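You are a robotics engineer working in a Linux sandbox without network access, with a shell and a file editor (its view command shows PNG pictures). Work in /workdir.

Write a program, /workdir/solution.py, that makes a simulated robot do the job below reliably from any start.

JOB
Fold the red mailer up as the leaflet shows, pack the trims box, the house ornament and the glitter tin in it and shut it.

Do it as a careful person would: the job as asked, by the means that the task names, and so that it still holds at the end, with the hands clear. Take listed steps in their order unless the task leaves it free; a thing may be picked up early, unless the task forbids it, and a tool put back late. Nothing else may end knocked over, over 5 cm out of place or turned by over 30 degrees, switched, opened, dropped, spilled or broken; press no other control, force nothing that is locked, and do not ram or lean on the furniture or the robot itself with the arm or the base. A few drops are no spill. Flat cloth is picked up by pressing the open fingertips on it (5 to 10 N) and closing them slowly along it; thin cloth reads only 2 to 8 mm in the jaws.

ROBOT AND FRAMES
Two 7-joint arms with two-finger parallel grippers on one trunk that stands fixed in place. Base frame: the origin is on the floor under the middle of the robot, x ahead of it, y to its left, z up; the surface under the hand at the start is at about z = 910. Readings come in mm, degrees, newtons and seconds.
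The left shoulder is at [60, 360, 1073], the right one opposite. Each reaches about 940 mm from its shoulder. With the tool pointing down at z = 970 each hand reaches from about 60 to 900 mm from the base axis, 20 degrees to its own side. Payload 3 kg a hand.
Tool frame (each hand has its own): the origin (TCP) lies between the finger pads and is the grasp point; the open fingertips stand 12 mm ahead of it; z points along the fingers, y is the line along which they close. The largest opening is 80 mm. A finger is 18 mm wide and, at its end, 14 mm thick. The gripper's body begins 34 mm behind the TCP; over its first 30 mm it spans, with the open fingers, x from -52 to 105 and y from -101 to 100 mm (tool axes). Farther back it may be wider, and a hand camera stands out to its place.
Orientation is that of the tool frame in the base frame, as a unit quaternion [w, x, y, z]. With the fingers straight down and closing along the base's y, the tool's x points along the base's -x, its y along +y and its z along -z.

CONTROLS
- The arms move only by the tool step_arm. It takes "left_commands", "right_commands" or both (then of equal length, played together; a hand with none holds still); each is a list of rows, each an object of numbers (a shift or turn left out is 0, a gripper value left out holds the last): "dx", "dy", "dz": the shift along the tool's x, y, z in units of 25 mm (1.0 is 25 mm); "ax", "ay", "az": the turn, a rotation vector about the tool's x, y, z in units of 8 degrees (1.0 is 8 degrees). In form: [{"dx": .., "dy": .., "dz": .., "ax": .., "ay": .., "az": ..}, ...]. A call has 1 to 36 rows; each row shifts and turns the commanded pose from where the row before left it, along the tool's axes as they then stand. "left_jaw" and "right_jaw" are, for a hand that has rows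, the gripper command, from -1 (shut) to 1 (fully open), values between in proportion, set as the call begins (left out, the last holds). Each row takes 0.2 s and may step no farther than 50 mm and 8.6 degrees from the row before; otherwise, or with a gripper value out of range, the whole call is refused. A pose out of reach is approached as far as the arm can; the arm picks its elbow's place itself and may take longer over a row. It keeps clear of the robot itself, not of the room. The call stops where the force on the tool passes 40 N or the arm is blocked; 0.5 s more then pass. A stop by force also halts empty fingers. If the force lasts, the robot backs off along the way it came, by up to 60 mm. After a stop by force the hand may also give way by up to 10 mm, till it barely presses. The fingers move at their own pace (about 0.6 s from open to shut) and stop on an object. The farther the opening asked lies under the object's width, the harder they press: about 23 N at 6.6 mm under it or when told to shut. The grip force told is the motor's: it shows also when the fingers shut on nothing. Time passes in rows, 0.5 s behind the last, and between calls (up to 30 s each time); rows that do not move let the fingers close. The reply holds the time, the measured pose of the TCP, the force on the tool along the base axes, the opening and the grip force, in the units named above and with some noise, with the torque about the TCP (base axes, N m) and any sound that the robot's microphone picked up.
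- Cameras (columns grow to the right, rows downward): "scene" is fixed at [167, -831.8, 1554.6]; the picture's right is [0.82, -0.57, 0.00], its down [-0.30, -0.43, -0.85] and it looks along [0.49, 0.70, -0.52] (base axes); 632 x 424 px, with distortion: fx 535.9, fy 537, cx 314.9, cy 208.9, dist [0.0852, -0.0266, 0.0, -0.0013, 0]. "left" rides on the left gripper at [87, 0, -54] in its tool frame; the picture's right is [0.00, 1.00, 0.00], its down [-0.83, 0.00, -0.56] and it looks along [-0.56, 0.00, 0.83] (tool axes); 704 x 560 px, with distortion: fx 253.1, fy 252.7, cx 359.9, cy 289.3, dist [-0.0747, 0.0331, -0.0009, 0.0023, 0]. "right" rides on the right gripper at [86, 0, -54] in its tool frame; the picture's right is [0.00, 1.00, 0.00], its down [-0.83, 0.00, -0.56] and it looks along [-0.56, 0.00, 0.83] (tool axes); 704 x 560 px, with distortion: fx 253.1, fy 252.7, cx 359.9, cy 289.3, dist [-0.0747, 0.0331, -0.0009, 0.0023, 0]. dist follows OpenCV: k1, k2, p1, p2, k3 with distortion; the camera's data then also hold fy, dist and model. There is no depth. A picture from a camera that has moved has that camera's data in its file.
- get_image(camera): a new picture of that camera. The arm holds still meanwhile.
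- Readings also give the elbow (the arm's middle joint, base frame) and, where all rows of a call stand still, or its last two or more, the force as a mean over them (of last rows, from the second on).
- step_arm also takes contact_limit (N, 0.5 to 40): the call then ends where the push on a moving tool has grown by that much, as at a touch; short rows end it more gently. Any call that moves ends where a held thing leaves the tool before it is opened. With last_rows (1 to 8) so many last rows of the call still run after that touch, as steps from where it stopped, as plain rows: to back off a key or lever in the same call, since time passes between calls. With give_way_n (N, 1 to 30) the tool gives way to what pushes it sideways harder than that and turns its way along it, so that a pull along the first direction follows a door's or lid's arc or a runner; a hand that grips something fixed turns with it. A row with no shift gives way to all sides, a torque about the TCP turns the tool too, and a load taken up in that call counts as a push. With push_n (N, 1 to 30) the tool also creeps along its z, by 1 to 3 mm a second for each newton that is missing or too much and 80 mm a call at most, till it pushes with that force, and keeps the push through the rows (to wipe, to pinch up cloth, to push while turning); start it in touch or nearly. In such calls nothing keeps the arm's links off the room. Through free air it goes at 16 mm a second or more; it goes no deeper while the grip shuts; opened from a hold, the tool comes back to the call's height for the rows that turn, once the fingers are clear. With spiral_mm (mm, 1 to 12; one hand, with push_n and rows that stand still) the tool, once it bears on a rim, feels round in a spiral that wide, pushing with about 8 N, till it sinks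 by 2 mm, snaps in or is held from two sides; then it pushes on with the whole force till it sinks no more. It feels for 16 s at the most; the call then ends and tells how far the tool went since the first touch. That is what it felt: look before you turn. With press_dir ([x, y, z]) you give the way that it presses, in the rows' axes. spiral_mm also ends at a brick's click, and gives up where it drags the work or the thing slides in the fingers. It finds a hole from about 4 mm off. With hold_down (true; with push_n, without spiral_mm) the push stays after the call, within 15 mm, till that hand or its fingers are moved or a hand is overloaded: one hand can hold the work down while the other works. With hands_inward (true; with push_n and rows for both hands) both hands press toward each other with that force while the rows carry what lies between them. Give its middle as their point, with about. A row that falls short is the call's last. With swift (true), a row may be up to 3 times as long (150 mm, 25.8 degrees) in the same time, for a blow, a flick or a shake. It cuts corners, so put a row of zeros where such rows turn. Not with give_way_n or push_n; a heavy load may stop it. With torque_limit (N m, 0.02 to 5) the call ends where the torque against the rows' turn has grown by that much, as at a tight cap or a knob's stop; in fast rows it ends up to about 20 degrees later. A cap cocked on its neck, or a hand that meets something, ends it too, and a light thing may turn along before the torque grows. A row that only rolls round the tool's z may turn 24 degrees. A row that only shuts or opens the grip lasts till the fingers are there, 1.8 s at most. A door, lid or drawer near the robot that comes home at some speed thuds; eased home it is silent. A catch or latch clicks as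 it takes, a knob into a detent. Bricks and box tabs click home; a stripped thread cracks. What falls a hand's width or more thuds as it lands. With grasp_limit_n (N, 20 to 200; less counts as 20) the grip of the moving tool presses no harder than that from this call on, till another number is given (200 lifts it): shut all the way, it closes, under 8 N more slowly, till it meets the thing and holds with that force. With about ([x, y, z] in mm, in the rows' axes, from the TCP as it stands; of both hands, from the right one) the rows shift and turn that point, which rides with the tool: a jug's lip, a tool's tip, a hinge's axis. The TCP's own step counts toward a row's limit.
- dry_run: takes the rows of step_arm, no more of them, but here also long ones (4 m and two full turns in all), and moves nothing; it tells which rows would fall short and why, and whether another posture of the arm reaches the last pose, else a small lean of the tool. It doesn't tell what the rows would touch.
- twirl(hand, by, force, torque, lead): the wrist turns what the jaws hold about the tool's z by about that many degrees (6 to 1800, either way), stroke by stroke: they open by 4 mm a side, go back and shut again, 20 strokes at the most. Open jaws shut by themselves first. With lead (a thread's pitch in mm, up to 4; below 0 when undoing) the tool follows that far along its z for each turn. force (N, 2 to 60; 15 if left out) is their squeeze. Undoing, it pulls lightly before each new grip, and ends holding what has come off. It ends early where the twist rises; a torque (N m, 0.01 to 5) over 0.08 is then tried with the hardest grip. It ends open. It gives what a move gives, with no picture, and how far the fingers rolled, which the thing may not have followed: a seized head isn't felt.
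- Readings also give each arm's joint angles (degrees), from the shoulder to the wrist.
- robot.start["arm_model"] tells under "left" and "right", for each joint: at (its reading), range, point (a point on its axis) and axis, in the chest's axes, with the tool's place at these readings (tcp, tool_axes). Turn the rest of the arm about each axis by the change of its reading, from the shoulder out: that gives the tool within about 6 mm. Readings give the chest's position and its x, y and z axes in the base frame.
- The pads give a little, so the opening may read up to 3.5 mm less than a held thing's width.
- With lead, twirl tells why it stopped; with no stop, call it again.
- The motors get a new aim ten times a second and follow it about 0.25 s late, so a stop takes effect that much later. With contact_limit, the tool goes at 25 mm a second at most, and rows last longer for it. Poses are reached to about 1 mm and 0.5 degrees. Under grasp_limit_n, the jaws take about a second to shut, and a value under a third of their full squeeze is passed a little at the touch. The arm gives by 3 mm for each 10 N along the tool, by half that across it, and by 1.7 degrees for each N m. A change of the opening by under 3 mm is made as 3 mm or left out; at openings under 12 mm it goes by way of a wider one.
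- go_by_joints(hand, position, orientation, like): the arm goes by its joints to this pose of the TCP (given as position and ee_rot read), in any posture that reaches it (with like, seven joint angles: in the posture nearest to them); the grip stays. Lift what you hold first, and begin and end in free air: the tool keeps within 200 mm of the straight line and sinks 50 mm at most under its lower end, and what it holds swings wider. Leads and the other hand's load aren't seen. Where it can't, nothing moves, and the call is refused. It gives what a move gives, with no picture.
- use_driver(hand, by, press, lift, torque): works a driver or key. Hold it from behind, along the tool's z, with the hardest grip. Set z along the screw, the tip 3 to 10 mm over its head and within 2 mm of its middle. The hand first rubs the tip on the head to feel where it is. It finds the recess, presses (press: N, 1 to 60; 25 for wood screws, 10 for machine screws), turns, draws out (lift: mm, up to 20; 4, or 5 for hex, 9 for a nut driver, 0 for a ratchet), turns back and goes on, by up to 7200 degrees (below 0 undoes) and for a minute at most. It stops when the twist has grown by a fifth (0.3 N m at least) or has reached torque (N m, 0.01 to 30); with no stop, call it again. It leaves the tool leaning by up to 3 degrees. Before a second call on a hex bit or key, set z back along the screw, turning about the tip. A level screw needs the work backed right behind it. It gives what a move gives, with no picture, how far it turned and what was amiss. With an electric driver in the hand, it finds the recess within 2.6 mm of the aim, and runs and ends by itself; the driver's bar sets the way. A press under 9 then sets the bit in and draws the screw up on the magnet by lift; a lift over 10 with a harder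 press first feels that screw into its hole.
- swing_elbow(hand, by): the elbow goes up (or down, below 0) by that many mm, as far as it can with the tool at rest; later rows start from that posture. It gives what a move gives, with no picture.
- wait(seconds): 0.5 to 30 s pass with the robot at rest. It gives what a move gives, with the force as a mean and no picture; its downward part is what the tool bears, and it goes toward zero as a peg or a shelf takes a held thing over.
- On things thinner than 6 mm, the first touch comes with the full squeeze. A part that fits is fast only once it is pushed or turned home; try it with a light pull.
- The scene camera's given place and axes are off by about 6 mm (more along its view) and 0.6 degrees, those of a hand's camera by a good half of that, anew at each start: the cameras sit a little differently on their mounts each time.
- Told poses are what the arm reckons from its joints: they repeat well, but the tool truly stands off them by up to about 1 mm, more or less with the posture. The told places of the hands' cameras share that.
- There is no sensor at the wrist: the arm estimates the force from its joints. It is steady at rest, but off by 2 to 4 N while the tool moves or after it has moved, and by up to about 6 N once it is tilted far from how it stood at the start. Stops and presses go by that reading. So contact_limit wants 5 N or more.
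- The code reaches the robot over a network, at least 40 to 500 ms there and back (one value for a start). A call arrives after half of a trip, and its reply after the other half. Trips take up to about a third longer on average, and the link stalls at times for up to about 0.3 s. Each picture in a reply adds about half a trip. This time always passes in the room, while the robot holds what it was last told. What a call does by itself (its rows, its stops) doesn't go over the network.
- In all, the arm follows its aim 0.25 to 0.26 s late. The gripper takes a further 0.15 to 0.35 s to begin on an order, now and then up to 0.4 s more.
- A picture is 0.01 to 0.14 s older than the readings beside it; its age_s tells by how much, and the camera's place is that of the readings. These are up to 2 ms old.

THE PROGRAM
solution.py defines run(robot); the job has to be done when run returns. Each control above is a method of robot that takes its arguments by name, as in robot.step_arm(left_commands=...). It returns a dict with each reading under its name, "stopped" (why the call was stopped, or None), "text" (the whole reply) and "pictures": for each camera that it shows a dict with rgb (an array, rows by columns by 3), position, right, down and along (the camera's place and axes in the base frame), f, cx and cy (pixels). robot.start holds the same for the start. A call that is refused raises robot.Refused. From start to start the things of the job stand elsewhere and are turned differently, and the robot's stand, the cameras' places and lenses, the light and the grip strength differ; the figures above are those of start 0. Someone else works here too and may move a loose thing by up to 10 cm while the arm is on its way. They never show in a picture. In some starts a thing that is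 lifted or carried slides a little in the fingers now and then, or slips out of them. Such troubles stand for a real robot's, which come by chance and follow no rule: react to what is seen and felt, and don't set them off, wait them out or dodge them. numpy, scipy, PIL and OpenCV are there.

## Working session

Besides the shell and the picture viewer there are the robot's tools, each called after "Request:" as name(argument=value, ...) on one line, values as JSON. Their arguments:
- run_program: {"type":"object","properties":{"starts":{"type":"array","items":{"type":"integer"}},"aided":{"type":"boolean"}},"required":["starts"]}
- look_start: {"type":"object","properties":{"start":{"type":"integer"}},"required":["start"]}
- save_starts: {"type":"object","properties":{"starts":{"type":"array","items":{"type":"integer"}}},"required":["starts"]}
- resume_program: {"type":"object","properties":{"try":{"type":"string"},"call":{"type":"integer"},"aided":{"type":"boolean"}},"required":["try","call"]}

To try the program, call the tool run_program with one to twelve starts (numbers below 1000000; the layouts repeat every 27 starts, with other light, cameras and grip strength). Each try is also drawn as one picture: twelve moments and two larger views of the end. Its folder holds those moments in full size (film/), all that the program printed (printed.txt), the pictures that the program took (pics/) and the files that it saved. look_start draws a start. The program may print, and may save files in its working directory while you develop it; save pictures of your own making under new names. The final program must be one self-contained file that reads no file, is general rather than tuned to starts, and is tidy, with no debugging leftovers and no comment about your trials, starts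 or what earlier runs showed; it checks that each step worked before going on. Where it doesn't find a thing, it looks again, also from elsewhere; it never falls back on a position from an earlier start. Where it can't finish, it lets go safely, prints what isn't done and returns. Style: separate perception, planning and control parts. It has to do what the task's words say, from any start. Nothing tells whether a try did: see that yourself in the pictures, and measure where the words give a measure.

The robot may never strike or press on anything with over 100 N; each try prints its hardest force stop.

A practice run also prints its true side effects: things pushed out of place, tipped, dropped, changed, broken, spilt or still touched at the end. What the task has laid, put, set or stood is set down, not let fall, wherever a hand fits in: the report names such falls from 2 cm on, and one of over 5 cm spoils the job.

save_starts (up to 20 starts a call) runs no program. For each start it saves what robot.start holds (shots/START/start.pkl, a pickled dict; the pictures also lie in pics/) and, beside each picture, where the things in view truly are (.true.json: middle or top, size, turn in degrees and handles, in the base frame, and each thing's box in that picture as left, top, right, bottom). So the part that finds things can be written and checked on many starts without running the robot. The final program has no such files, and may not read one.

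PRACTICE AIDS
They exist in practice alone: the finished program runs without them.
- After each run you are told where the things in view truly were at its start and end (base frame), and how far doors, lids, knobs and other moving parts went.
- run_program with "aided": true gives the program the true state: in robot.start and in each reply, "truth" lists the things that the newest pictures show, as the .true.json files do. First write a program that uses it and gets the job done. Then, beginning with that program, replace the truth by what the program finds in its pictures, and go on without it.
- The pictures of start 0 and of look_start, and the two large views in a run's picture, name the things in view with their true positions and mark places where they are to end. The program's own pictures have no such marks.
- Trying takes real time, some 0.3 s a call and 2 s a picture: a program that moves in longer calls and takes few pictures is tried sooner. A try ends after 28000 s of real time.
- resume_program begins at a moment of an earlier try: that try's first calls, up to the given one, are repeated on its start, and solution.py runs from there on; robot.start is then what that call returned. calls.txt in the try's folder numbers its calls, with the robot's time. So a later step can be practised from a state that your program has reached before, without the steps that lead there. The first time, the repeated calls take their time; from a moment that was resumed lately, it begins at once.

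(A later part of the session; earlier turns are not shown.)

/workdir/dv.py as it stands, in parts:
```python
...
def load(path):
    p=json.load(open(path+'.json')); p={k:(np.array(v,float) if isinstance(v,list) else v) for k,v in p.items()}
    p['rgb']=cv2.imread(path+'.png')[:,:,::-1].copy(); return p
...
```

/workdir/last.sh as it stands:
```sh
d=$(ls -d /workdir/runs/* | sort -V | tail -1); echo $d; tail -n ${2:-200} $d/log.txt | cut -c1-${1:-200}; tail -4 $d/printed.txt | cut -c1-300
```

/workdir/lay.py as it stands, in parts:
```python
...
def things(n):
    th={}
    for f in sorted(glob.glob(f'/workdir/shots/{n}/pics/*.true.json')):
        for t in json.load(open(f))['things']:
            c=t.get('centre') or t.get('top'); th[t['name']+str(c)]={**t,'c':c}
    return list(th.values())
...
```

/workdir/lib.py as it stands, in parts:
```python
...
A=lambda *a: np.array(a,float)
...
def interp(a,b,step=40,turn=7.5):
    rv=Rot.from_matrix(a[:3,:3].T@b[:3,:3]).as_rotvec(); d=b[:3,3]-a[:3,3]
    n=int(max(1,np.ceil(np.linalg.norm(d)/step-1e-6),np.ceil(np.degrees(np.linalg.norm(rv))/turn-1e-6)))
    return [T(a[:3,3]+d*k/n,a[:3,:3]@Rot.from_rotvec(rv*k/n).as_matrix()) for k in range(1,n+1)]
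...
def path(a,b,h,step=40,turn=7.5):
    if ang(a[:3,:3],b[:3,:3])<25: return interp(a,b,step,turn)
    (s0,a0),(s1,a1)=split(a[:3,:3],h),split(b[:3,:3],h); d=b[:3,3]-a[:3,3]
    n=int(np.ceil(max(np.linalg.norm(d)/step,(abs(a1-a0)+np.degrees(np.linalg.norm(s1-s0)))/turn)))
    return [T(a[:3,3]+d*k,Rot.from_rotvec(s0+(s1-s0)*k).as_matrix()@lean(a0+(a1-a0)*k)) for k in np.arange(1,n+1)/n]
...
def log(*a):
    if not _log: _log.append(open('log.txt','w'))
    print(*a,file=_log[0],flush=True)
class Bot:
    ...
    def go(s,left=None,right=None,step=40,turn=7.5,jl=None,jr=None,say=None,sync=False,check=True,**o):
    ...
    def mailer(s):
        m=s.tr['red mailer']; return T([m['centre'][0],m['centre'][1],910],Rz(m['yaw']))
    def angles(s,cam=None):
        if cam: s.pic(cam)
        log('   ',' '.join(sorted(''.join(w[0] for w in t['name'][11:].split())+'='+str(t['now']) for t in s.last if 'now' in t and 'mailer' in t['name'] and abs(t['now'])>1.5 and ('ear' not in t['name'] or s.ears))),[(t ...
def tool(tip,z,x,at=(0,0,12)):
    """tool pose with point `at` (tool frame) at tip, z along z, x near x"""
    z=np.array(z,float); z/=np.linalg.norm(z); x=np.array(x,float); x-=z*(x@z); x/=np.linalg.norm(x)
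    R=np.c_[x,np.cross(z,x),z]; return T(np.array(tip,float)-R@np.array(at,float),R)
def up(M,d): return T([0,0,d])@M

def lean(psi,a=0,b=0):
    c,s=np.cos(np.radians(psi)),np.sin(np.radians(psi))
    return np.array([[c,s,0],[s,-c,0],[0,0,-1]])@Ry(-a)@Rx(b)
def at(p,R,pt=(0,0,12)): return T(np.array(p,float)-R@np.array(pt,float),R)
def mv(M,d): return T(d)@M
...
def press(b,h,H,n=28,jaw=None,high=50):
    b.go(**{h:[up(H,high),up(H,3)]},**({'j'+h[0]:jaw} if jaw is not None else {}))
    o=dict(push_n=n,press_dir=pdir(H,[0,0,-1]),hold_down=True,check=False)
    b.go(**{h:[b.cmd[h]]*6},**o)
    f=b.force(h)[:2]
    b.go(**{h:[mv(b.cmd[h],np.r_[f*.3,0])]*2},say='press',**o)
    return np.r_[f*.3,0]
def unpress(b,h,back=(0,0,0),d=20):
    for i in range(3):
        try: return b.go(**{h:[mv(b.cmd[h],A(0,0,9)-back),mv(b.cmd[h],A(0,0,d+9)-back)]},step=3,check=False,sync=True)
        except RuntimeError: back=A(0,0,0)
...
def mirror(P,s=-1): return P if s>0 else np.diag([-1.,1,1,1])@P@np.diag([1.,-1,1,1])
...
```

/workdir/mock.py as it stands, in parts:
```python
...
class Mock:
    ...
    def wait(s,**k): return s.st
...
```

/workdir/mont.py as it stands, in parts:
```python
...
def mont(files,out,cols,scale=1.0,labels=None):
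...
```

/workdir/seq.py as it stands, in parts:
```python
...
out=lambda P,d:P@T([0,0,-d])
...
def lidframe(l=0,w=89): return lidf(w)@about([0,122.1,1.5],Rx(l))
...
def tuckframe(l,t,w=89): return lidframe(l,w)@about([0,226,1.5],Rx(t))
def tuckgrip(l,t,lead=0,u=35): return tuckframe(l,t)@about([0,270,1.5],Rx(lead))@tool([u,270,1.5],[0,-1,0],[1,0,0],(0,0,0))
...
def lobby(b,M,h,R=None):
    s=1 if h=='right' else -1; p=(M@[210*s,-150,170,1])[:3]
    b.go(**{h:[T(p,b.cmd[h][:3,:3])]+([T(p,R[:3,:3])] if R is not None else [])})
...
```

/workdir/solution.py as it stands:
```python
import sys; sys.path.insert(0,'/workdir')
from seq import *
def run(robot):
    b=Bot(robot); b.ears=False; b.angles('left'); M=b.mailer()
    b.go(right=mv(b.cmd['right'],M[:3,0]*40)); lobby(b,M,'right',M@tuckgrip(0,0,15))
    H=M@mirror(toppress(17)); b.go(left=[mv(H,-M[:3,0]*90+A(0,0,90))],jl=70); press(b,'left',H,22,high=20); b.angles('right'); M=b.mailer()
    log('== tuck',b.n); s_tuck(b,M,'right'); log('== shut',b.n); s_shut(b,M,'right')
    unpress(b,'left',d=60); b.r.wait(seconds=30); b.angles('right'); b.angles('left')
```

```bash
cd /workdir; bash last.sh
```

```text
/workdir/runs/078_start2
    bw=89.1 fw=89.4 llw=98.3 low=89.6 lwt=89.2 riw=97.3 rlw=93.8 row=89.6 rwt=82.1 [([553.0, 111.0, 911.0], -83.0, 0)]
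#11 t=584.2 press l p[540.7 215.4 992.7] e[ 1.6  0.1 -3.3] 1.0 F[-2.  -1.4 21.1] w69.7 
    bw=89.2 fw=89.4 liw=90.2 llw=98.2 low=90.3 lwt=89.2 riw=97.3 rlw=93.8 rwt=82.1 [([553.0, 111.0, 911.0], -83.0, 0)]
== tuck 12
    bw=89.3 fw=89.4 liw=90.2 llw=98.2 low=90.3 lwt=90.2 rlw=93.8 rwt=82.1 [([553.0, 111.0, 912.0], -83.0, 0)]
#18 t=594.8 fork r p[ 605.6  118.3 1127. ] e[-0.3  0.8 -0.2] 0.2 F[-0.4  3.  -0.2] w6.4 
    bw=89.1 fw=89.4 liw=90.1 llw=98.2 low=90.3 lwt=90.3 rlw=93.8 rwt=82.1 tf=2.7 [([553.0, 111.0, 912.0], -83.0, 0)]
#20 t=599.8 100 r p[ 578.2  115.1 1090.1] e[-3.9  0.5  8.3] 4.7 F[-8.5 -1.9 20.2] w8.7 
    bw=87.6 fw=91.1 l=-2.9 liw=85.4 llw=98.2 low=89.6 lwt=94.9 rlw=93.7 rwt=82.1 tf=85.3 [([553.0, 112.0, 911.0], -82.0, 0)]
#22 t=602.3 None r p[ 576.1  114.3 1099. ] e[  0.4   0.5 -12.1] 25.3 F[-0.7  5.2  0.5] w5.5 STOP stopped in row 6 (right hand): the held thing left the tool; the commanded pose is now the measured one
    bw=89.6 fw=90.1 liw=85.4 llw=98.2 low=89.6 lwt=94.9 rlw=93.7 rwt=82.2 tf=46.0 [([553.0, 112.0, 912.0], -82.0, 0)]
== shut 27
    bw=89.6 fw=90.1 liw=85.3 llw=98.2 low=89.6 lwt=94.9 rlw=93.7 rwt=82.2 tf=45.9 [([553.0, 112.0, 912.0], -82.0, 0)]
#32 t=617.5 10 70 r p[ 557.2  131.5 1104. ] e[ 0.1 -0.2 -0.6] 0.3 F[1.4 1.8 2.1] w0.0 
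    bw=91.1 fw=90.1 l=10.8 liw=85.3 llw=98.2 low=89.6 lwt=94.9 rlw=93.7 rwt=82.2 tf=65.7 [([553.0, 112.0, 912.0], -83.0, 0)]
#34 t=620.1 25 86 r p[ 527.7  128.5 1076.9] e[-1.3  0.3  1.1] 0.4 F[-1.6 -0.5  5.7] w0.0 
    bw=91.1 fw=90.1 l=26.5 liw=85.3 llw=98.2 low=89.6 lwt=94.9 rlw=93.7 rwt=82.2 tf=83.2 [([553.0, 112.0, 912.0], -83.0, 0)]
#36 t=622.7 40 103 r p[ 508.4  126.4 1050.5] e[-2.7  0.4  2.5] 0.7 F[-5.5 -2.4  6.9] w0.0 
    bw=88.8 fw=90.1 l=45.3 liw=85.2 llw=98.2 low=89.6 lwt=94.9 rlw=93.7 rwt=82.2 tf=92.4 [([553.0, 112.0, 912.0], -82.0, 0)]
#38 t=625.4 50 114 r p[ 501.5  126.  1029.4] e[-3.1  0.8  1.2] 0.3 F[-5.8 -1.6  6.6] w0.0 
    bw=86.1 fw=90.1 l=59.7 liw=85.2 llw=98.2 low=89.6 lwt=94.9 rlw=93.7 rwt=82.2 tf=98.6 [([554.0, 112.0, 912.0], -82.0, 0)]
#40 t=628.0 56 114 r p[ 496.9  126.3 1020.6] e[-3.4  1.6  2.4] 0.6 F[-4.7  2.1  8.3] w0.0 
    bw=86.7 fw=89.9 l=60.6 liw=85.2 llw=98.2 low=89.6 lwt=94.9 rlw=93.7 rwt=82.2 tf=97.6 [([554.0, 112.0, 911.0], -82.0, 0)]
#42 t=630.5 62 111 r p[ 493.   126.5 1012.2] e[-3.   2.3  3.9] 0.8 F[-5.4  2.3  9.8] w0.0 
    bw=86.8 fw=89.9 l=60.4 liw=85.2 llw=98.2 low=89.6 lwt=94.9 rlw=93.7 rwt=82.2 tf=97.6 [([554.0, 112.0, 911.0], -82.0, 0)]
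#44 t=633.1 68 108 r p[ 489.1  126.3 1003.8] e[-3.2  2.6  5.7] 0.9 F[-6.2  2.9 11.2] w0.0 
    bw=86.9 fw=90.0 l=60.3 liw=85.2 llw=98.2 low=89.6 lwt=94.9 rlw=93.7 rwt=82.2 tf=97.9 [([554.0, 112.0, 911.0], -82.0, 0)]
    bw=89.4 fw=90.3 l=58.1 liw=85.1 llw=98.2 low=89.6 lwt=94.9 rlw=93.7 tf=89.4 [([554.0, 112.0, 911.0], -82.0, 0)]
    bw=89.5 fw=90.3 l=58.1 liw=85.1 llw=98.2 low=89.6 lwt=94.9 rlw=93.7 rwt=82.2 tf=89.4 [([554.0, 112.0, 911.0], -82.0, 0)]
    bw=84.9 fw=90.3 l=53.7 liw=85.2 llw=99.5 low=89.7 lwt=94.2 riw=97.1 rlw=93.6 rwt=82.2 tf=59.9 [([581.0, 111.0, 912.0], -70.0, 0)]
#52 t=642.2 76 r p[ 523.7  128.1 1018.1] e[0.5 0.6 0. ] 0.6 F[0.9 0.2 2.8] w0.0 
    bw=90.9 fw=90.3 l=75.6 liw=85.2 llw=98.2 low=90.1 lwt=94.5 riw=97.1 rlw=93.6 rwt=82.2 tf=57.3 [([581.0, 111.0, 912.0], -70.0, 0)]
#54 t=644.9 86 r p[ 519.8  127.6 1000.6] e[ 0.1  0.5 -1.4] 0.4 F[1.7 1.9 2.5] w0.0 
    bw=91.1 fw=90.3 l=84.8 liw=85.2 llw=98.2 low=90.1 lwt=94.5 riw=97.1 rlw=93.6 rwt=82.2 tf=57.3 [([581.0, 111.0, 911.0], -70.0, 0)]
#56 t=647.6 90 r p[519.7 127.5 998.3] e[0.5 0.5 2.9] 0.5 F[0.7 0.6 7.5] w0.0 
    bw=91.1 fw=90.6 l=86.1 liw=85.2 llw=98.2 low=90.1 lwt=94.5 riw=97.1 rlw=93.6 rwt=82.2 tf=48.5 [([581.0, 111.0, 911.0], -70.0, 0)]
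#58 t=650.2 93 r p[519.6 127.4 996.6] e[0.5 0.4 6.2] 0.7 F[-1.2 -1.6 15.2] w0.0 
    bw=91.1 fw=91.1 l=86.8 liw=85.2 llw=98.2 low=90.1 lwt=94.5 riw=97.1 rlw=93.6 rwt=82.2 tf=42.0 [([581.0, 111.0, 911.0], -70.0, 0)]
    bw=91.1 fw=91.1 l=87.1 liw=85.1 llw=98.2 low=90.1 lwt=94.5 riw=97.1 rlw=93.6 rwt=82.3 tf=37.3 [([581.0, 111.0, 911.0], -70.0, 0)]
    bw=91.1 fw=90.8 l=54.0 llw=98.2 low=90.1 lwt=94.5 riw=97.1 rlw=93.6 row=89.6 rwt=82.3 tf=45.9 [([581.0, 111.0, 911.0], -70.0, 0)]
    bw=91.0 fw=90.8 l=54.0 llw=98.2 low=89.6 lwt=94.2 riw=97.1 rlw=93.6 row=89.6 rwt=82.3 tf=45.9 [([581.0, 111.0, 911.0], -70.0, 0)]
    bw=91.0 fw=90.8 l=54.0 liw=85.2 llw=98.2 low=89.6 lwt=94.2 rlw=93.6 row=89.6 rwt=82.3 tf=45.9 [([581.0, 111.0, 911.0], -70.0, 0)]
```

```bash
cd /workdir; ls runs/078_start2/pics runs/078_start2/film; python3 -c "
from lay import things
for t in things(2):
    if 'wing' in t['name'] or 'tuck' in t['name'] or 'lid' in t['name']: print(t)
"; cat dv.py mont.py
```

```text
runs/078_start2/film:
00_512s.png
01_543s.png
02_543s.png
03_578s.png
04_578s.png
05_614s.png
06_614s.png
07_648s.png
08_648s.png
09_696s.png
10_696s.png
11_697s.png

runs/078_start2/pics:
386_left.json
386_left.png
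398_right.json
398_right.png
401_right.json
401_right.png
413_right.json
413_right.png
417_right.json
417_right.png
434_right.json
434_right.png
437_right.json
437_right.png
450_right.json
450_right.png
454_right.json
454_right.png
455_left.json
455_left.png
import json,cv2,numpy as np
from mont import mont
def load(path):
    p=json.load(open(path+'.json')); p={k:(np.array(v,float) if isinstance(v,list) else v) for k,v in p.items()}
    p['rgb']=cv2.imread(path+'.png')[:,:,::-1].copy(); return p
def project(p,P):
    d=np.asarray(P,float)-p['position']
    z=d@p['along']; z=np.where(z>1,z,np.nan); x=d@p['right']/z; y=d@p['down']/z
    k1,k2,p1,p2,k3=p['dist']; r2=x*x+y*y; g=1+k1*r2+k2*r2*r2+k3*r2**3
    xd=x*g+2*p1*x*y+p2*(r2+2*x*x); yd=y*g+p1*(r2+2*y*y)+2*p2*x*y
    return np.stack([p['cx']+p['f']*xd,p['cy']+p['fy']*yd],-1)
def ortho(p,c,yaw,ur,vr,z,s=2):
    u=np.arange(ur[0]*s,ur[1]*s)/s; v=np.arange(vr[1]*s,vr[0]*s,-1)/s
    U,V=np.meshgrid(u,v); a=np.radians(yaw)
    P=np.stack([c[0]+U*np.cos(a)-V*np.sin(a),c[1]+U*np.sin(a)+V*np.cos(a),np.full(U.shape,z)],-1)
    m=np.nan_to_num(project(p,P),nan=-1).astype(np.float32)
    return cv2.remap(p['rgb'],m[...,0],m[...,1],cv2.INTER_CUBIC)[:,:,::-1].copy()
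def grid(im,ur,vr,s,step=20):
    for u in range(int(np.ceil(ur[0]/step))*step,ur[1],step):
        x=int((u-ur[0])*s); im[::4,x]=(255,255,0); cv2.putText(im,str(u),(x+1,12),0,0.4,(0,255,255),1)
    for v in range(int(np.ceil(vr[0]/step))*step+step,vr[1],step):
        y=int((vr[1]-v)*s); im[y,::4]=(255,255,0); cv2.putText(im,str(v),(0,y-2),0,0.4,(0,255,255),1)
    return im
import sys,cv2,numpy as np
def mont(files,out,cols,scale=1.0,labels=None):
    ims=[cv2.imread(f) if isinstance(f,str) else f for f in files]
    h=max(i.shape[0] for i in ims); w=max(i.shape[1] for i in ims)
    rows=(len(ims)+cols-1)//cols
    M=np.zeros((rows*h,cols*w,3),np.uint8)
    for k,i in enumerate(ims):
        i=i.copy()
        if labels: cv2.putText(i,str(labels[k]),(5,25),0,0.8,(0,255,255),2)
        M[(k//cols)*h:(k//cols)*h+i.shape[0],(k%cols)*w:(k%cols)*w+i.shape[1]]=i
    M=cv2.resize(M,None,fx=scale,fy=scale,interpolation=cv2.INTER_AREA if scale<1 else cv2.INTER_CUBIC)
    cv2.imwrite(out,M)
```

```bash
cd /workdir; python3 -c "
from mont import mont
d='runs/078_start2/'
mont([d+'pics/'+n+'.png' for n in ('417_right','434_right','437_right','455_left')],'view/a.png',2)"; grep -h -i "wing\|tuck" shots/2/pics/*.true.json | head -3 | cut -c1-300; python3 - <<'E'
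import json,glob
for f in glob.glob('/workdir/shots/2/pics/*.true.json'):
    d=json.load(open(f)); d=d if isinstance(d,list) else d.get('things',d)
    for t in d:
        if 'mailer' in t['name'] and ('lid' in t['name'] or 'tuck' in t['name']): print(t)
E
```

```text
(no output)
```

View /workdir/view/a.png

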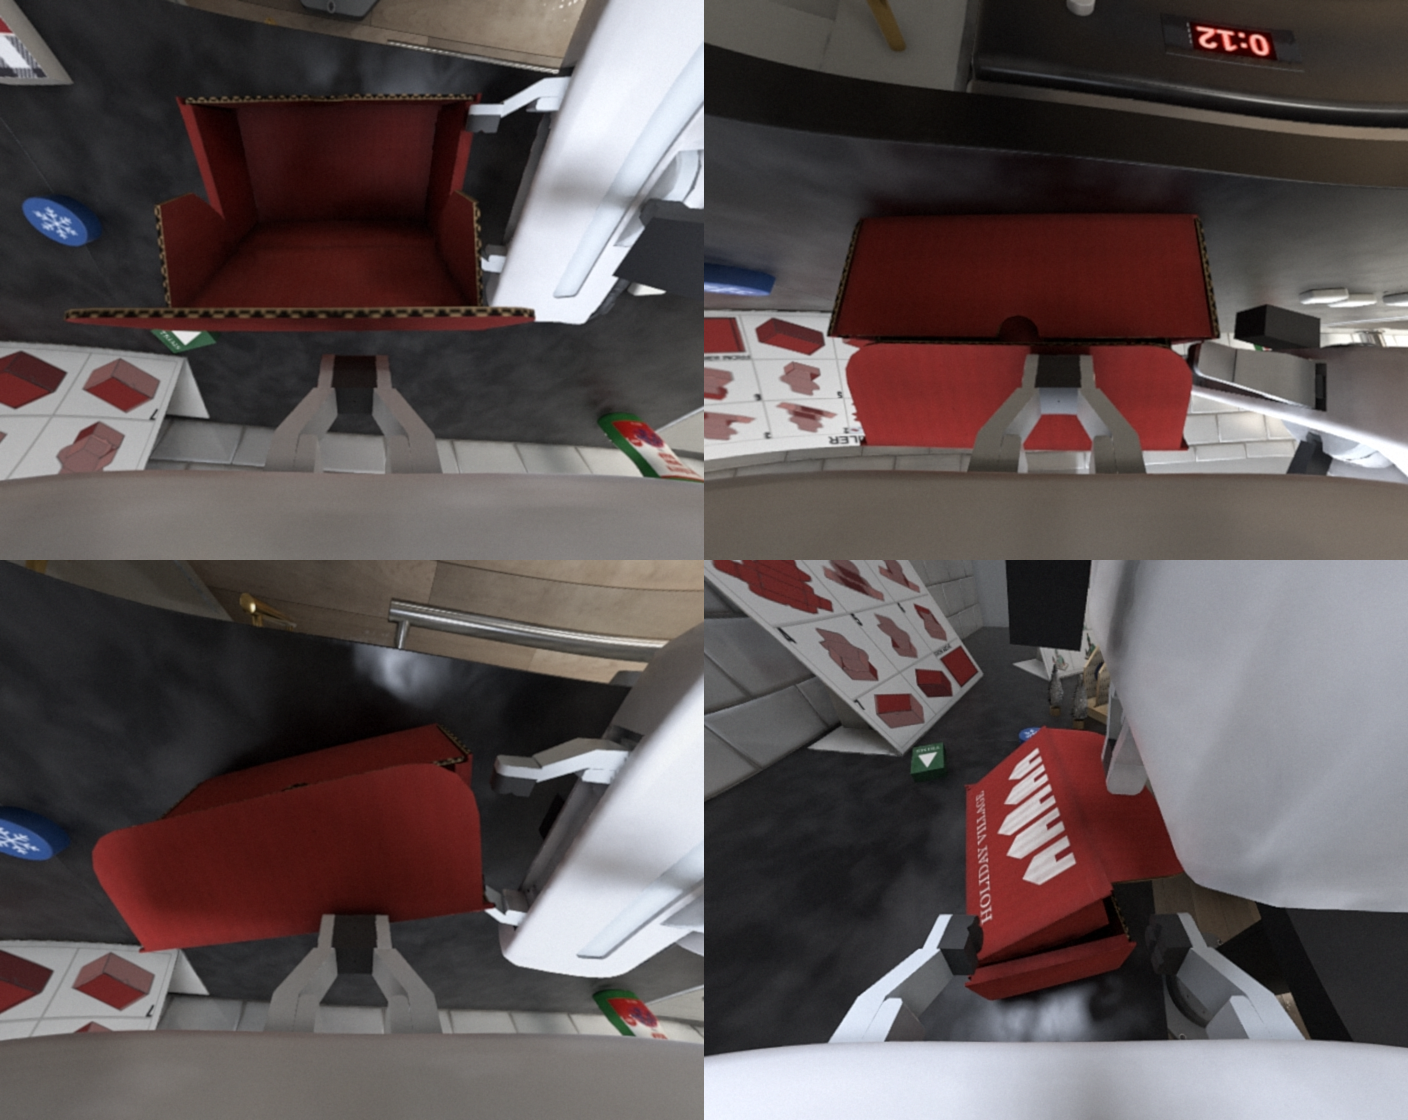

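```bash
cd /workdir; cat >> seq.py <<'E'
def toppress(t=14): return tool([95.3,0,70.9],[-np.cos(np.radians(t)),0,-np.sin(np.radians(t))],[0,0,1],(-9,0,12))
def s_tuck(b,M,h):
    s=1 if h=='right' else -1; P=lambda X:M@mirror(X,s); go=lambda X,**k:b.go(**{h:X},**k); J=lambda w:{'j'+h[0]:w}
    X=tuckgrip(0,0,15,0)
    go([P(mv(out(X,50),A(30,-40,10))),P(out(X,50))],**J(50),sync=True); b.angles(h); go(P(X),step=15); go([P(tuckgrip(0,6,9,0))]*4,**J(5.5),check=False,say='fork'); b.angles()
    go([P(tuckgrip(-11*t/82,t,np.interp(t,[6,82],[9,12]),0)) for t in np.linspace(6,82,15)[1:]],say='82'); b.angles()
    go([P(tuckgrip(-11*(t-42)/40,t,12*(t-42)/40,0)) for t in np.linspace(82,42,9)[1:]]); go([b.cmd[h]]*3,**J(30),check=False); go(out(b.cmd[h],45)); b.angles(h)
def steer(l,t,d=46,u=-15,off=0):
    return at((tuckframe(l,t)@[u,226+d,-off,1])[:3],lean(90,-np.interp(l+t,[45,100,170],[20,35,86])),(-9,0,12))
def lidpress(l,u=-15,d=16):
    return at((lidframe(l)@[u,226-d,0,1])[:3],lean(90,-14),(-9,0,12))
def s_shut(b,M,h):
    s=1 if h=='right' else -1; P=lambda X:M@mirror(X,s); go=lambda X,**k:b.go(**{h:X},**k); J=lambda w:{'j'+h[0]:w}
    X=steer(-2,38); tk=lambda l:np.interp(l,[-2,14,28,48,57,64],[38,58,80,114,114,110])
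    go([P(mv(X,A(0,-70,35))),P(up(X,20)),P(X)],**J(0),sync=True); b.angles(h)
    for l0,l1 in((-2,14),(14,28),(28,40),(40,48),(48,54),(54,59),(59,64)): go([P(steer(l,tk(l))) for l in np.linspace(l0,l1,7)[1:]],say='%d %d'%(l1,tk(l1))); b.angles()
    go(P(mv(steer(64,110),A(0,-14,1))),step=2); b.angles(); go(P(mv(steer(64,110),A(0,-50,15)))); b.angles(h)
    go([P(mv(steer(64,110),A(0,-70,80))),P(up(lidpress(50),30)),P(lidpress(50))]); b.angles(h)
    for l0,l1 in((50,76),(76,86),(86,90),(90,93)): go([P(lidpress(l)) for l in np.linspace(l0,l1,7)[1:]],say=str(l1)); b.angles()
    go([b.cmd[h]]*20,check=False); b.angles(); go(up(b.cmd[h],90),step=10); b.angles(h)
E
python3 mock.py /workdir/runs/077_start2/st029.pkl 2>&1 | tail
```

```text
ok 31 calls
```

Request:
resume_program(try="077_start2", call=331, aided=true)

```text
start 2: the program ran to its end; ended at 699 s after 68 calls; force stops 0; side effects: none; picture: runs/079_start2/film.png
truly, at the start (base frame, mm): red mailer middle [630.0, 126.0, 911.0], turned -92.0 degrees; trims box middle [798.0, -95.0, 919.0], turned 25.0 degrees; red mailer inside top [634.0, 126.0, 913.0], turned -92.0 degrees; house ornament middle [500.0, -160.0, 919.0], turned -166.0 degrees; glitter tin middle [640.0, -185.0, 919.0], turned -36.0 degrees; red door gable middle [502.0, -350.0, 975.0], turned -135.0 degrees; window wall middle [442.0, -290.0, 949.0], turned -135.0 degrees; window wall middle [472.0, -320.0, 949.0], turned -135.0 degrees; snowy tree middle [565.0, -257.0, 957.0], turned -90.0 degrees; blue window gable middle [531.0, -380.0, 975.0], turned -135.0 degrees; red mailer left front ear middle [546.0, 248.0, 911.0], turned to -0.0 degrees (shut 90.0, open 0.0); red mailer front wall middle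 [542.0, 129.0, 911.0], turned to 0.0 degrees (shut 90.0, open 0.0); snowy tree middle [618.0, -310.0, 957.0], turned -90.0 degrees; red mailer left outer wall middle [633.0, 259.0, 911.0], turned to -0.0 degrees (shut 90.0, open 0.0); wall holder middle [487.0, -335.0, 919.0], turned -135.0 degrees; red mailer left wall top middle [634.0, 296.0, 911.0], turned to 0.0 degrees (shut 90.0, open 0.0)
truly, at the end (base frame, mm): red mailer middle [553.0, 112.0, 912.0], turned -83.0 degrees; trims box middle [798.0, -95.0, 919.0], turned 25.0 degrees; house ornament middle [500.0, -160.0, 919.0], turned -167.0 degrees; glitter tin middle [640.0, -185.0, 919.0], turned -36.0 degrees; red mailer left wall top middle [541.0, 207.0, 979.0], turned to 95.0 degrees (shut 90.0, open 0.0); red mailer left lid wing middle [539.0, 194.0, 969.0], turned to 98.3 degrees (shut 90.0, open 0.0); red mailer lid middle [556.0, 112.0, 993.0], turned to 74.0 degrees (shut 90.0, open 0.0); red mailer left outer wall middle [541.0, 210.0, 946.0], turned to 89.6 degrees (shut 90.0, open 0.0); red mailer tuck flap middle [504.0, 106.0, 976.0], turned to 101.9 degrees (shut 90.0, open 0.0); red mailer left inner wall middle [542.0, 203.0, 945.0], turned to 84.6 degrees (shut 90.0, open 0.0); red mailer front wall middle [499.0, 105.0, 945.0], turned to 89.4 degrees (shut 90.0, open 0.0); red mailer right wall top middle [566.0, 18.0, 980.0], turned to 82.1 degrees (shut 90.0, open 0.0); red mailer right lid wing middle [561.0, 27.0, 969.0], turned to 93.6 degrees (shut 90.0, open 0.0); red mailer back wall middle [607.0, 119.0, 946.0], turned to 90.7 degrees (shut 90.0, open 0.0); red mailer right inner wall middle [565.0, 22.0, 947.0], turned to 97.2 degrees (shut 90.0, open 0.0); red mailer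 right outer wall middle [566.0, 14.0, 946.0], turned to 89.6 degrees (shut 90.0, open 0.0)
truly, parts that move: red mailer left front ear turns from 90 (shut) to 0 (open) degrees: -0 at the start, -0 to 89.5 on the way, 89.5 at the end; red mailer front wall turns from 90 (shut) to 0 (open) degrees: 0 at the start, 0 to 89.5 on the way, 89.4 at the end; red mailer left outer wall turns from 90 (shut) to 0 (open) degrees: -0 at the start, -0 to 89.6 on the way, 89.6 at the end; red mailer left wall top turns from 90 (shut) to 0 (open) degrees: 0 at the start, 0 to 95.3 on the way, 95 at the end; red mailer right lid wing turns from 90 (shut) to 0 (open) degrees: 93.8 at the start, 93.6 to 93.8 on the way, 93.6 at the end; red mailer right wall top turns from 90 (shut) to 0 (open) degrees: 82.1 at the start, 82.1 to 82.1 on the way, 82.1 at the end; red mailer right outer wall turns from 90 (shut) to 0 (open) degrees: 89.6 at the start, 89.6 to 89.6 on the way, 89.6 at the end; red mailer right inner wall turns from 90 (shut) to 0 (open) degrees: 97.3 at the start, 97.2 to 97.3 on the way, 97.2 at the end
```

```bash
cd /workdir; bash last.sh | sed 's/liw=[0-9.]* //;s/low=[0-9.]* //;s/lwt=[0-9.]* //;s/riw=[0-9.]* //;s/rwt=[0-9.]* //;s/row=[0-9.]* //'
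```

```text
/workdir/runs/079_start2
    bw=89.1 fw=89.4 rlw=93.8 [([553.0, 111.0, 911.0], -83.0, 0)]
#11 t=584.1 press l p[541.2 213.2 992.2] e[ 1.7 -0.9 -3.8] 0.9 F[-2.  -1.8 22.1] w69.7 
    bw=89.2 fw=89.4 llw=98.3 rlw=93.7 [([553.0, 111.0, 912.0], -83.0, 0)]
== tuck 12
    bw=89.2 fw=89.4 llw=98.3 rlw=93.7 [([553.0, 111.0, 912.0], -83.0, 0)]
#18 t=593.5 fork r p[ 605.9  117.8 1127. ] e[ 0.   0.3 -0.2] 0.1 F[1. 5. 0.] w6.4 
    bw=89.0 fw=89.4 llw=98.3 rlw=93.7 tf=2.7 [([553.0, 111.0, 912.0], -83.0, 0)]
#20 t=598.2 82 r p[ 587.1  115.4 1097.8] e[-1.2  0.1  1.6] 0.3 F[-2.5  3.8  3. ] w6.9 
    bw=87.1 fw=89.4 l=-5.6 llw=98.3 rlw=93.7 tf=77.1 [([553.0, 111.0, 911.0], -83.0, 0)]
#22 t=600.7 None r p[ 583.7  115.1 1110.2] e[ 2.7  0.7 -6.4] 16.9 F[-1.8  3.8  1. ] w6.7 STOP stopped in row 5 (right hand): the held thing left the tool; the commanded pose is now the measured one
    bw=89.3 fw=89.4 llw=98.4 rlw=93.7 tf=38.5 [([553.0, 111.0, 912.0], -83.0, 0)]
== shut 27
    bw=89.3 fw=89.5 llw=98.4 tf=38.4 [([553.0, 111.0, 912.0], -83.0, 0)]
#32 t=615.6 14 58 r p[ 543.   124.4 1112.8] e[ 0.4 -0.4  0.9] 0.4 F[0.  2.6 1.4] w0.0 
    bw=91.1 fw=89.5 l=12.6 llw=98.4 tf=54.9 [([553.0, 111.0, 911.0], -83.0, 0)]
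#34 t=618.5 28 80 r p[ 513.7  120.7 1075.7] e[-0.4 -0.6  0.7] 0.3 F[-1.2  1.4  3.3] w0.0 
    bw=91.1 fw=89.5 l=27.4 llw=98.4 tf=79.1 [([553.0, 111.0, 911.0], -83.0, 0)]
#36 t=621.0 40 100 r p[ 502.7  119.6 1039.8] e[-0.7 -0.4  0.2] 0.3 F[-3.5  2.   2.9] w0.0 
    bw=91.1 fw=89.5 l=39.9 llw=98.4 tf=102.2 [([553.0, 111.0, 911.0], -83.0, 0)]
#38 t=623.6 48 114 r p[ 501.9  119.9 1019. ] e[-2.2 -0.2  0.7] 0.4 F[-3.7  2.7  3.3] w0.0 
    bw=90.9 fw=89.5 l=48.8 llw=98.3 tf=114.9 [([553.0, 111.0, 911.0], -83.0, 0)]
#40 t=626.2 54 114 r p[ 499.6  119.6 1008.1] e[-1.4 -0.1  0.5] 0.5 F[-3.3  2.2  3.3] w0.0 
    bw=90.3 fw=89.5 l=55.4 llw=98.3 tf=114.9 [([553.0, 111.0, 911.0], -83.0, 0)]
#42 t=628.8 59 112 r p[497.6 119.2 999.4] e[-1.  -0.2  0.2] 0.2 F[-2.5  2.8  2.6] w0.0 
    bw=90.2 fw=89.5 l=60.4 llw=98.2 tf=114.1 [([553.0, 112.0, 911.0], -83.0, 0)]
#44 t=631.4 64 110 r p[495.6 118.9 991.3] e[-0.3 -0.2  0.3] 0.2 F[-2.2  1.9  2.1] w0.0 
    bw=90.2 fw=89.5 l=62.0 llw=98.2 tf=112.1 [([553.0, 112.0, 912.0], -83.0, 1)]
    bw=90.2 fw=89.5 l=61.3 llw=98.2 tf=106.0 [([553.0, 112.0, 913.0], -83.0, 1)]
    bw=90.2 fw=89.4 l=61.0 llw=98.2 tf=106.0 [([553.0, 112.0, 913.0], -83.0, 1)]
    bw=90.2 fw=89.4 l=60.7 llw=98.2 rlw=93.7 tf=106.0 [([553.0, 112.0, 913.0], -83.0, 1)]
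#54 t=643.9 76 r p[ 528.5  121.8 1018.1] e[ 0.6 -1.2  0.6] 0.6 F[2.1 1.6 3. ] w0.0 
    bw=90.7 fw=89.4 l=73.7 llw=110.2 rlw=93.7 tf=102.1 [([553.0, 112.0, 912.0], -83.0, 0)]
#56 t=646.5 86 r p[ 526.8  121.6 1013. ] e[ 1.8 -1.1 10.5] 0.8 F[ 1.  -2.  18.6] w0.0 
    bw=90.8 fw=89.4 l=76.9 llw=134.0 rlw=93.7 tf=100.3 [([553.0, 112.0, 911.0], -83.0, 0)]
#58 t=649.2 90 r p[ 526.8  121.9 1012.2] e[ 2.2 -0.7 15.9] 1.0 F[ 0.1 -3.9 26.9] w0.0 
    bw=90.7 fw=89.4 l=77.4 llw=141.3 rlw=93.7 tf=99.9 [([553.0, 112.0, 911.0], -83.0, 0)]
#60 t=651.8 93 r p[ 526.7  122.  1012. ] e[ 2.1 -0.6 20.3] 1.3 F[ 0.9 -3.7 34.8] w0.0 
    bw=90.7 fw=89.4 l=77.6 llw=142.3 rlw=93.7 tf=99.8 [([553.0, 112.0, 911.0], -83.0, 0)]
    bw=90.7 fw=89.4 l=77.6 llw=143.6 rlw=93.7 tf=99.8 [([553.0, 112.0, 911.0], -83.0, 0)]
    bw=90.7 fw=89.4 l=74.6 llw=114.2 rlw=93.6 tf=101.6 [([553.0, 113.0, 912.0], -83.0, 0)]
    bw=90.7 fw=89.4 l=74.0 llw=98.3 rlw=93.6 tf=101.9 [([553.0, 112.0, 912.0], -83.0, 0)]
    bw=90.7 fw=89.4 l=74.0 llw=98.3 rlw=93.6 tf=101.9 [([553.0, 112.0, 912.0], -83.0, 0)]
```

```bash
cd /workdir; ls runs/079_start2/*.pkl | sed -n 22,32p; cat > solution.py <<'E'
import sys; sys.path.insert(0,'/workdir')
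from seq import *
def run(robot):
    b=Bot(robot); b.ears=False; b.angles('right'); M=b.mailer(); h='right'; go=lambda X,**k:b.go(right=X,**k); P=lambda X:M@X
    unpress(b,'left',back=M[:3,0]*3,d=8); b.go(left=mv(b.cmd['left'],-M[:3,0]*70+A(0,0,30))); b.angles('left')
    go([P(mv(steer(64,110),A(0,-70,80))),P(up(lidpress(50,0),30)),P(lidpress(50,0))]); b.angles(h)
    for l0,l1 in((50,76),(76,86),(86,90),(90,93)): go([P(lidpress(l,0)) for l in np.linspace(l0,l1,7)[1:]],say=str(l1)); b.angles()
    go([b.cmd[h]]*20,check=False); b.angles(); go(up(b.cmd[h],90),step=10); b.angles(h)
    for i in range(3): b.r.wait(seconds=30); b.angles('right')
    b.angles('left')
E
python3 mock.py /workdir/runs/079_start2/st048.pkl 2>&1 | tail
```

```text
runs/079_start2/st042.pkl
runs/079_start2/st044.pkl
runs/079_start2/st046.pkl
runs/079_start2/st048.pkl
runs/079_start2/st051.pkl
runs/079_start2/st054.pkl
runs/079_start2/st056.pkl
runs/079_start2/st058.pkl
runs/079_start2/st060.pkl
runs/079_start2/st061.pkl
runs/079_start2/st063.pkl
ok 9 calls
```

Request:
resume_program(try="079_start2", call=379, aided=true)

```text
start 2: the program ran to its end; ended at 761 s after 27 calls; force stops 0; side effects: none; picture: runs/080_start2/film.png
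truly, at the start (base frame, mm): red mailer middle [630.0, 126.0, 911.0], turned -92.0 degrees; trims box middle [798.0, -95.0, 919.0], turned 25.0 degrees; red mailer inside top [634.0, 126.0, 913.0], turned -92.0 degrees; house ornament middle [500.0, -160.0, 919.0], turned -166.0 degrees; glitter tin middle [640.0, -185.0, 919.0], turned -36.0 degrees; red door gable middle [502.0, -350.0, 975.0], turned -135.0 degrees; window wall middle [442.0, -290.0, 949.0], turned -135.0 degrees; window wall middle [472.0, -320.0, 949.0], turned -135.0 degrees; snowy tree middle [565.0, -257.0, 957.0], turned -90.0 degrees; blue window gable middle [531.0, -380.0, 975.0], turned -135.0 degrees; red mailer left front ear middle [546.0, 248.0, 911.0], turned to -0.0 degrees (shut 90.0, open 0.0); red mailer front wall middle [542.0, 129.0, 911.0], turned to 0.0 degrees (shut 90.0, open 0.0); snowy tree middle [618.0, -310.0, 957.0], turned -90.0 degrees; red mailer left outer wall middle [633.0, 259.0, 911.0], turned to -0.0 degrees (shut 90.0, open 0.0); wall holder middle [487.0, -335.0, 919.0], turned -135.0 degrees; red mailer left wall top middle [634.0, 296.0, 911.0], turned to 0.0 degrees (shut 90.0, open 0.0)
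truly, at the end (base frame, mm): red mailer middle [578.0, 118.0, 911.0], turned -81.0 degrees; trims box middle [798.0, -95.0, 919.0], turned 25.0 degrees; red mailer inside top [582.0, 119.0, 913.0], turned -81.0 degrees; house ornament middle [500.0, -160.0, 919.0], turned -167.0 degrees; glitter tin middle [640.0, -185.0, 919.0], turned -36.0 degrees; red mailer tuck flap middle [517.0, 108.0, 1030.0], turned to 53.8 degrees (shut 90.0, open 0.0); red mailer left wall top middle [563.0, 212.0, 979.0], turned to 94.8 degrees (shut 90.0, open 0.0); red mailer lid middle [588.0, 119.0, 1010.0], turned to 53.8 degrees (shut 90.0, open 0.0); red mailer left lid wing middle [560.0, 199.0, 989.0], turned to 98.1 degrees (shut 90.0, open 0.0); red mailer left outer wall middle [562.0, 215.0, 946.0], turned to 89.6 degrees (shut 90.0, open 0.0); red mailer left inner wall middle [563.0, 208.0, 945.0], turned to 85.1 degrees (shut 90.0, open 0.0); red mailer right lid wing middle [588.0, 33.0, 989.0], turned to 93.6 degrees (shut 90.0, open 0.0); red mailer front wall middle [526.0, 109.0, 945.0], turned to 91.0 degrees (shut 90.0, open 0.0); red mailer right wall top middle [594.0, 24.0, 980.0], turned to 82.1 degrees (shut 90.0, open 0.0); red mailer right inner wall middle [593.0, 28.0, 947.0], turned to 97.2 degrees (shut 90.0, open 0.0); red mailer back wall middle [631.0, 127.0, 946.0], turned to 91.1 degrees (shut 90.0, open 0.0)
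truly, parts that move: red mailer left front ear turns from 90 (shut) to 0 (open) degrees: -0 at the start, -0 to 89.5 on the way, 89.5 at the end; red mailer front wall turns from 90 (shut) to 0 (open) degrees: 0 at the start, 0 to 91.1 on the way, 91 at the end; red mailer left outer wall turns from 90 (shut) to 0 (open) degrees: -0 at the start, -0 to 89.6 on the way, 89.6 at the end; red mailer left wall top turns from 90 (shut) to 0 (open) degrees: 0 at the start, 0 to 95 on the way, 94.8 at the end; red mailer right lid wing turns from 90 (shut) to 0 (open) degrees: 93.8 at the start, 93.6 to 93.8 on the way, 93.6 at the end; red mailer right wall top turns from 90 (shut) to 0 (open) degrees: 82.1 at the start, 82.1 to 82.1 on the way, 82.1 at the end; red mailer right outer wall turns from 90 (shut) to 0 (open) degrees: 89.6 at the start, 89.6 to 89.7 on the way, 89.7 at the end; red mailer right inner wall turns from 90 (shut) to 0 (open) degrees: 97.3 at the start, 97.2 to 97.3 on the way, 97.2 at the end
```

```bash
cd /workdir; bash last.sh | sed 's/liw=[0-9.]* //;s/low=[0-9.]* //;s/lwt=[0-9.]* //;s/riw=[0-9.]* //;s/rwt=[0-9.]* //;s/row=[0-9.]* //'
```

```text
/workdir/runs/080_start2
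    bw=90.2 fw=89.4 l=61.0 llw=98.2 rlw=93.7 tf=106.0 [([553.0, 112.0, 913.0], -83.0, 1)]
    bw=90.4 fw=89.4 l=35.2 llw=98.2 tf=67.0 [([553.0, 112.0, 912.0], -83.0, 0)]
    bw=90.6 fw=89.4 l=55.6 llw=98.2 rlw=93.6 tf=67.0 [([579.0, 117.0, 912.0], -81.0, 0)]
#10 t=648.8 76 r p[ 529.9  109.2 1017.9] e[0.1 0.1 0.4] 0.4 F[1.3 1.8 2.7] w0.0 
    bw=91.1 fw=89.4 l=75.8 llw=98.2 rlw=93.6 tf=66.8 [([579.0, 118.0, 913.0], -81.0, 2)]
#12 t=651.4 86 r p[ 527.7  109.1 1003.2] e[0.8 0.3 0.7] 0.4 F[0.9 1.9 3.8] w0.0 
    bw=91.1 fw=89.7 l=83.8 llw=98.2 rlw=93.6 tf=61.9 [([578.0, 118.0, 913.0], -81.0, 1)]
#14 t=654.2 90 r p[527.4 109.  999.3] e[0.9 0.3 3. ] 0.4 F[1.2 0.3 7.6] w0.0 
    bw=91.1 fw=91.0 l=85.9 llw=98.2 rlw=93.6 tf=53.6 [([578.0, 118.0, 913.0], -81.0, 1)]
#16 t=656.7 93 r p[527.9 109.1 997.9] e[1.5 0.4 6.2] 0.6 F[ 1.5  0.4 13.8] w0.0 
    bw=91.1 fw=91.1 l=86.6 llw=98.2 rlw=93.6 tf=46.9 [([578.0, 118.0, 912.0], -81.0, 1)]
    bw=91.1 fw=91.1 l=86.8 llw=98.1 rlw=93.6 tf=42.9 [([578.0, 118.0, 913.0], -81.0, 1)]
    bw=91.1 fw=91.0 l=53.8 llw=98.1 rlw=93.6 tf=53.8 [([578.0, 118.0, 911.0], -81.0, 0)]
    bw=91.1 fw=91.0 l=53.8 llw=98.1 rlw=93.6 tf=53.8 [([578.0, 118.0, 911.0], -81.0, 0)]
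    bw=91.1 fw=91.0 l=53.8 llw=98.1 rlw=93.6 tf=53.8 [([578.0, 118.0, 911.0], -81.0, 0)]
    bw=91.1 fw=91.0 l=53.8 llw=98.1 rlw=93.6 tf=53.8 [([578.0, 118.0, 911.0], -81.0, 0)]
    bw=91.1 fw=91.0 l=53.8 llw=98.1 rlw=93.6 tf=53.8 [([578.0, 118.0, 911.0], -81.0, 0)]
```

```bash
cd /workdir; cat >> seq.py <<'E'
def s_shut(b,M,h):
    s=1 if h=='right' else -1; P=lambda X:M@mirror(X,s); go=lambda X,**k:b.go(**{h:X},**k); J=lambda w:{'j'+h[0]:w}
    S=lambda l:steer(l,np.interp(l,[-2,14,28,48,58,71],[38,58,80,114,115,110]),33); X=S(-2)
    go([P(mv(X,A(0,-70,35))),P(up(X,20)),P(X)],**J(0),sync=True); b.angles(h)
    for l0,l1 in((-2,28),(28,48),(48,54),(54,59),(59,65),(65,71)): go([P(S(l)) for l in np.linspace(l0,l1,max(7,(l1-l0)//2))[1:]],say='%d'%l1); b.angles()
    go(P(mv(S(71),A(0,-14,1))),step=2); b.angles(); go(P(mv(S(71),A(0,-60,15)))); b.angles(h)
    unpress(b,'left',back=M[:3,0]*3,d=8); b.go(left=mv(b.cmd['left'],-M[:3,0]*70+A(0,0,30))); b.angles('left')
    go([P(mv(S(71),A(0,-80,90))),P(up(lidpress(55,0),30)),P(lidpress(55,0))]); b.angles(h)
    for l0,l1 in((55,76),(76,86),(86,90),(90,93)): go([P(lidpress(l,0)) for l in np.linspace(l0,l1,7)[1:]],say=str(l1)); b.angles()
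    go([b.cmd[h]]*20,check=False); b.angles(); go(up(b.cmd[h],90),step=10); b.angles(h)
E
cat > solution.py <<'E'
import sys; sys.path.insert(0,'/workdir')
from seq import *
def run(robot):
    b=Bot(robot); b.ears=False; b.angles('left'); M=b.mailer()
    b.go(right=mv(b.cmd['right'],M[:3,0]*40)); lobby(b,M,'right',M@tuckgrip(0,0,15))
    H=M@mirror(mv(toppress(8),A(.7,0,0))); b.go(left=[mv(H,-M[:3,0]*90+A(0,0,90))],jl=70); press(b,'left',H,22,high=20); b.angles('right'); M=b.mailer()
    log('== tuck',b.n); s_tuck(b,M,'right'); log('== shut',b.n); s_shut(b,M,'right')
    for i in range(3): b.r.wait(seconds=30); b.angles('right')
    b.angles('left')
E
python3 mock.py /workdir/runs/077_start2/st029.pkl 2>&1 | tail
```

```text
ok 31 calls
```

Request:
resume_program(try="077_start2", call=331, aided=true)

```text
start 2: the program ran to its end; ended at 762 s after 74 calls; force stops 0; side effects: none; picture: runs/081_start2/film.png
truly, at the start (base frame, mm): red mailer middle [630.0, 126.0, 911.0], turned -92.0 degrees; trims box middle [798.0, -95.0, 919.0], turned 25.0 degrees; red mailer inside top [634.0, 126.0, 913.0], turned -92.0 degrees; house ornament middle [500.0, -160.0, 919.0], turned -166.0 degrees; glitter tin middle [640.0, -185.0, 919.0], turned -36.0 degrees; red door gable middle [502.0, -350.0, 975.0], turned -135.0 degrees; window wall middle [442.0, -290.0, 949.0], turned -135.0 degrees; window wall middle [472.0, -320.0, 949.0], turned -135.0 degrees; snowy tree middle [565.0, -257.0, 957.0], turned -90.0 degrees; blue window gable middle [531.0, -380.0, 975.0], turned -135.0 degrees; red mailer left front ear middle [546.0, 248.0, 911.0], turned to -0.0 degrees (shut 90.0, open 0.0); red mailer front wall middle [542.0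, 129.0, 911.0], turned to 0.0 degrees (shut 90.0, open 0.0); snowy tree middle [618.0, -310.0, 957.0], turned -90.0 degrees; red mailer left outer wall middle [633.0, 259.0, 911.0], turned to -0.0 degrees (shut 90.0, open 0.0); wall holder middle [487.0, -335.0, 919.0], turned -135.0 degrees; red mailer left wall top middle [634.0, 296.0, 911.0], turned to 0.0 degrees (shut 90.0, open 0.0)
truly, at the end (base frame, mm): trims box middle [798.0, -95.0, 919.0], turned 25.0 degrees; house ornament middle [500.0, -160.0, 919.0], turned -167.0 degrees; glitter tin middle [640.0, -185.0, 919.0], turned -36.0 degrees; red mailer left wall top middle [540.0, 205.0, 979.0], turned to 92.5 degrees (shut 90.0, open 0.0); red mailer lid middle [554.0, 111.0, 977.0], turned to 91.5 degrees (shut 90.0, open 0.0); red mailer left outer wall middle [540.0, 209.0, 946.0], turned to 89.6 degrees (shut 90.0, open 0.0); red mailer left inner wall middle [541.0, 202.0, 946.0], turned to 86.9 degrees (shut 90.0, open 0.0); red mailer left lid wing middle [544.0, 194.0, 953.0], turned to 98.2 degrees (shut 90.0, open 0.0); red mailer tuck flap middle [502.0, 104.0, 945.0], turned to 88.1 degrees (shut 90.0, open 0.0); red mailer front wall middle [499.0, 104.0, 945.0], turned to 89.5 degrees (shut 90.0, open 0.0); red mailer right wall top middle [565.0, 17.0, 980.0], turned to 82.2 degrees (shut 90.0, open 0.0); red mailer right lid wing middle [566.0, 27.0, 952.0], turned to 93.6 degrees (shut 90.0, open 0.0); red mailer back wall middle [606.0, 118.0, 946.0], turned to 90.7 degrees (shut 90.0, open 0.0); red mailer right inner wall middle [565.0, 20.0, 947.0], turned to 97.2 degrees (shut 90.0, open 0.0); red mailer right outer wall middle [566.0, 13.0, 946.0], turned to 89.6 degrees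 (shut 90.0, open 0.0); dishwasher tablet middle [620.0, 460.0, 917.0], turned -66.0 degrees
truly, parts that move: red mailer left front ear turns from 90 (shut) to 0 (open) degrees: -0 at the start, -0 to 89.7 on the way, 89.7 at the end; red mailer front wall turns from 90 (shut) to 0 (open) degrees: 0 at the start, 0 to 89.5 on the way, 89.5 at the end; red mailer left outer wall turns from 90 (shut) to 0 (open) degrees: -0 at the start, -0 to 90.4 on the way, 89.6 at the end; red mailer left wall top turns from 90 (shut) to 0 (open) degrees: 0 at the start, 0 to 93.6 on the way, 92.5 at the end; red mailer right lid wing turns from 90 (shut) to 0 (open) degrees: 93.8 at the start, 93.6 to 93.8 on the way, 93.6 at the end; red mailer right wall top turns from 90 (shut) to 0 (open) degrees: 82.1 at the start, 82.1 to 82.2 on the way, 82.2 at the end; red mailer right outer wall turns from 90 (shut) to 0 (open) degrees: 89.6 at the start, 89.6 to 89.6 on the way, 89.6 at the end; red mailer right inner wall turns from 90 (shut) to 0 (open) degrees: 97.3 at the start, 97.2 to 97.3 on the way, 97.2 at the end
```

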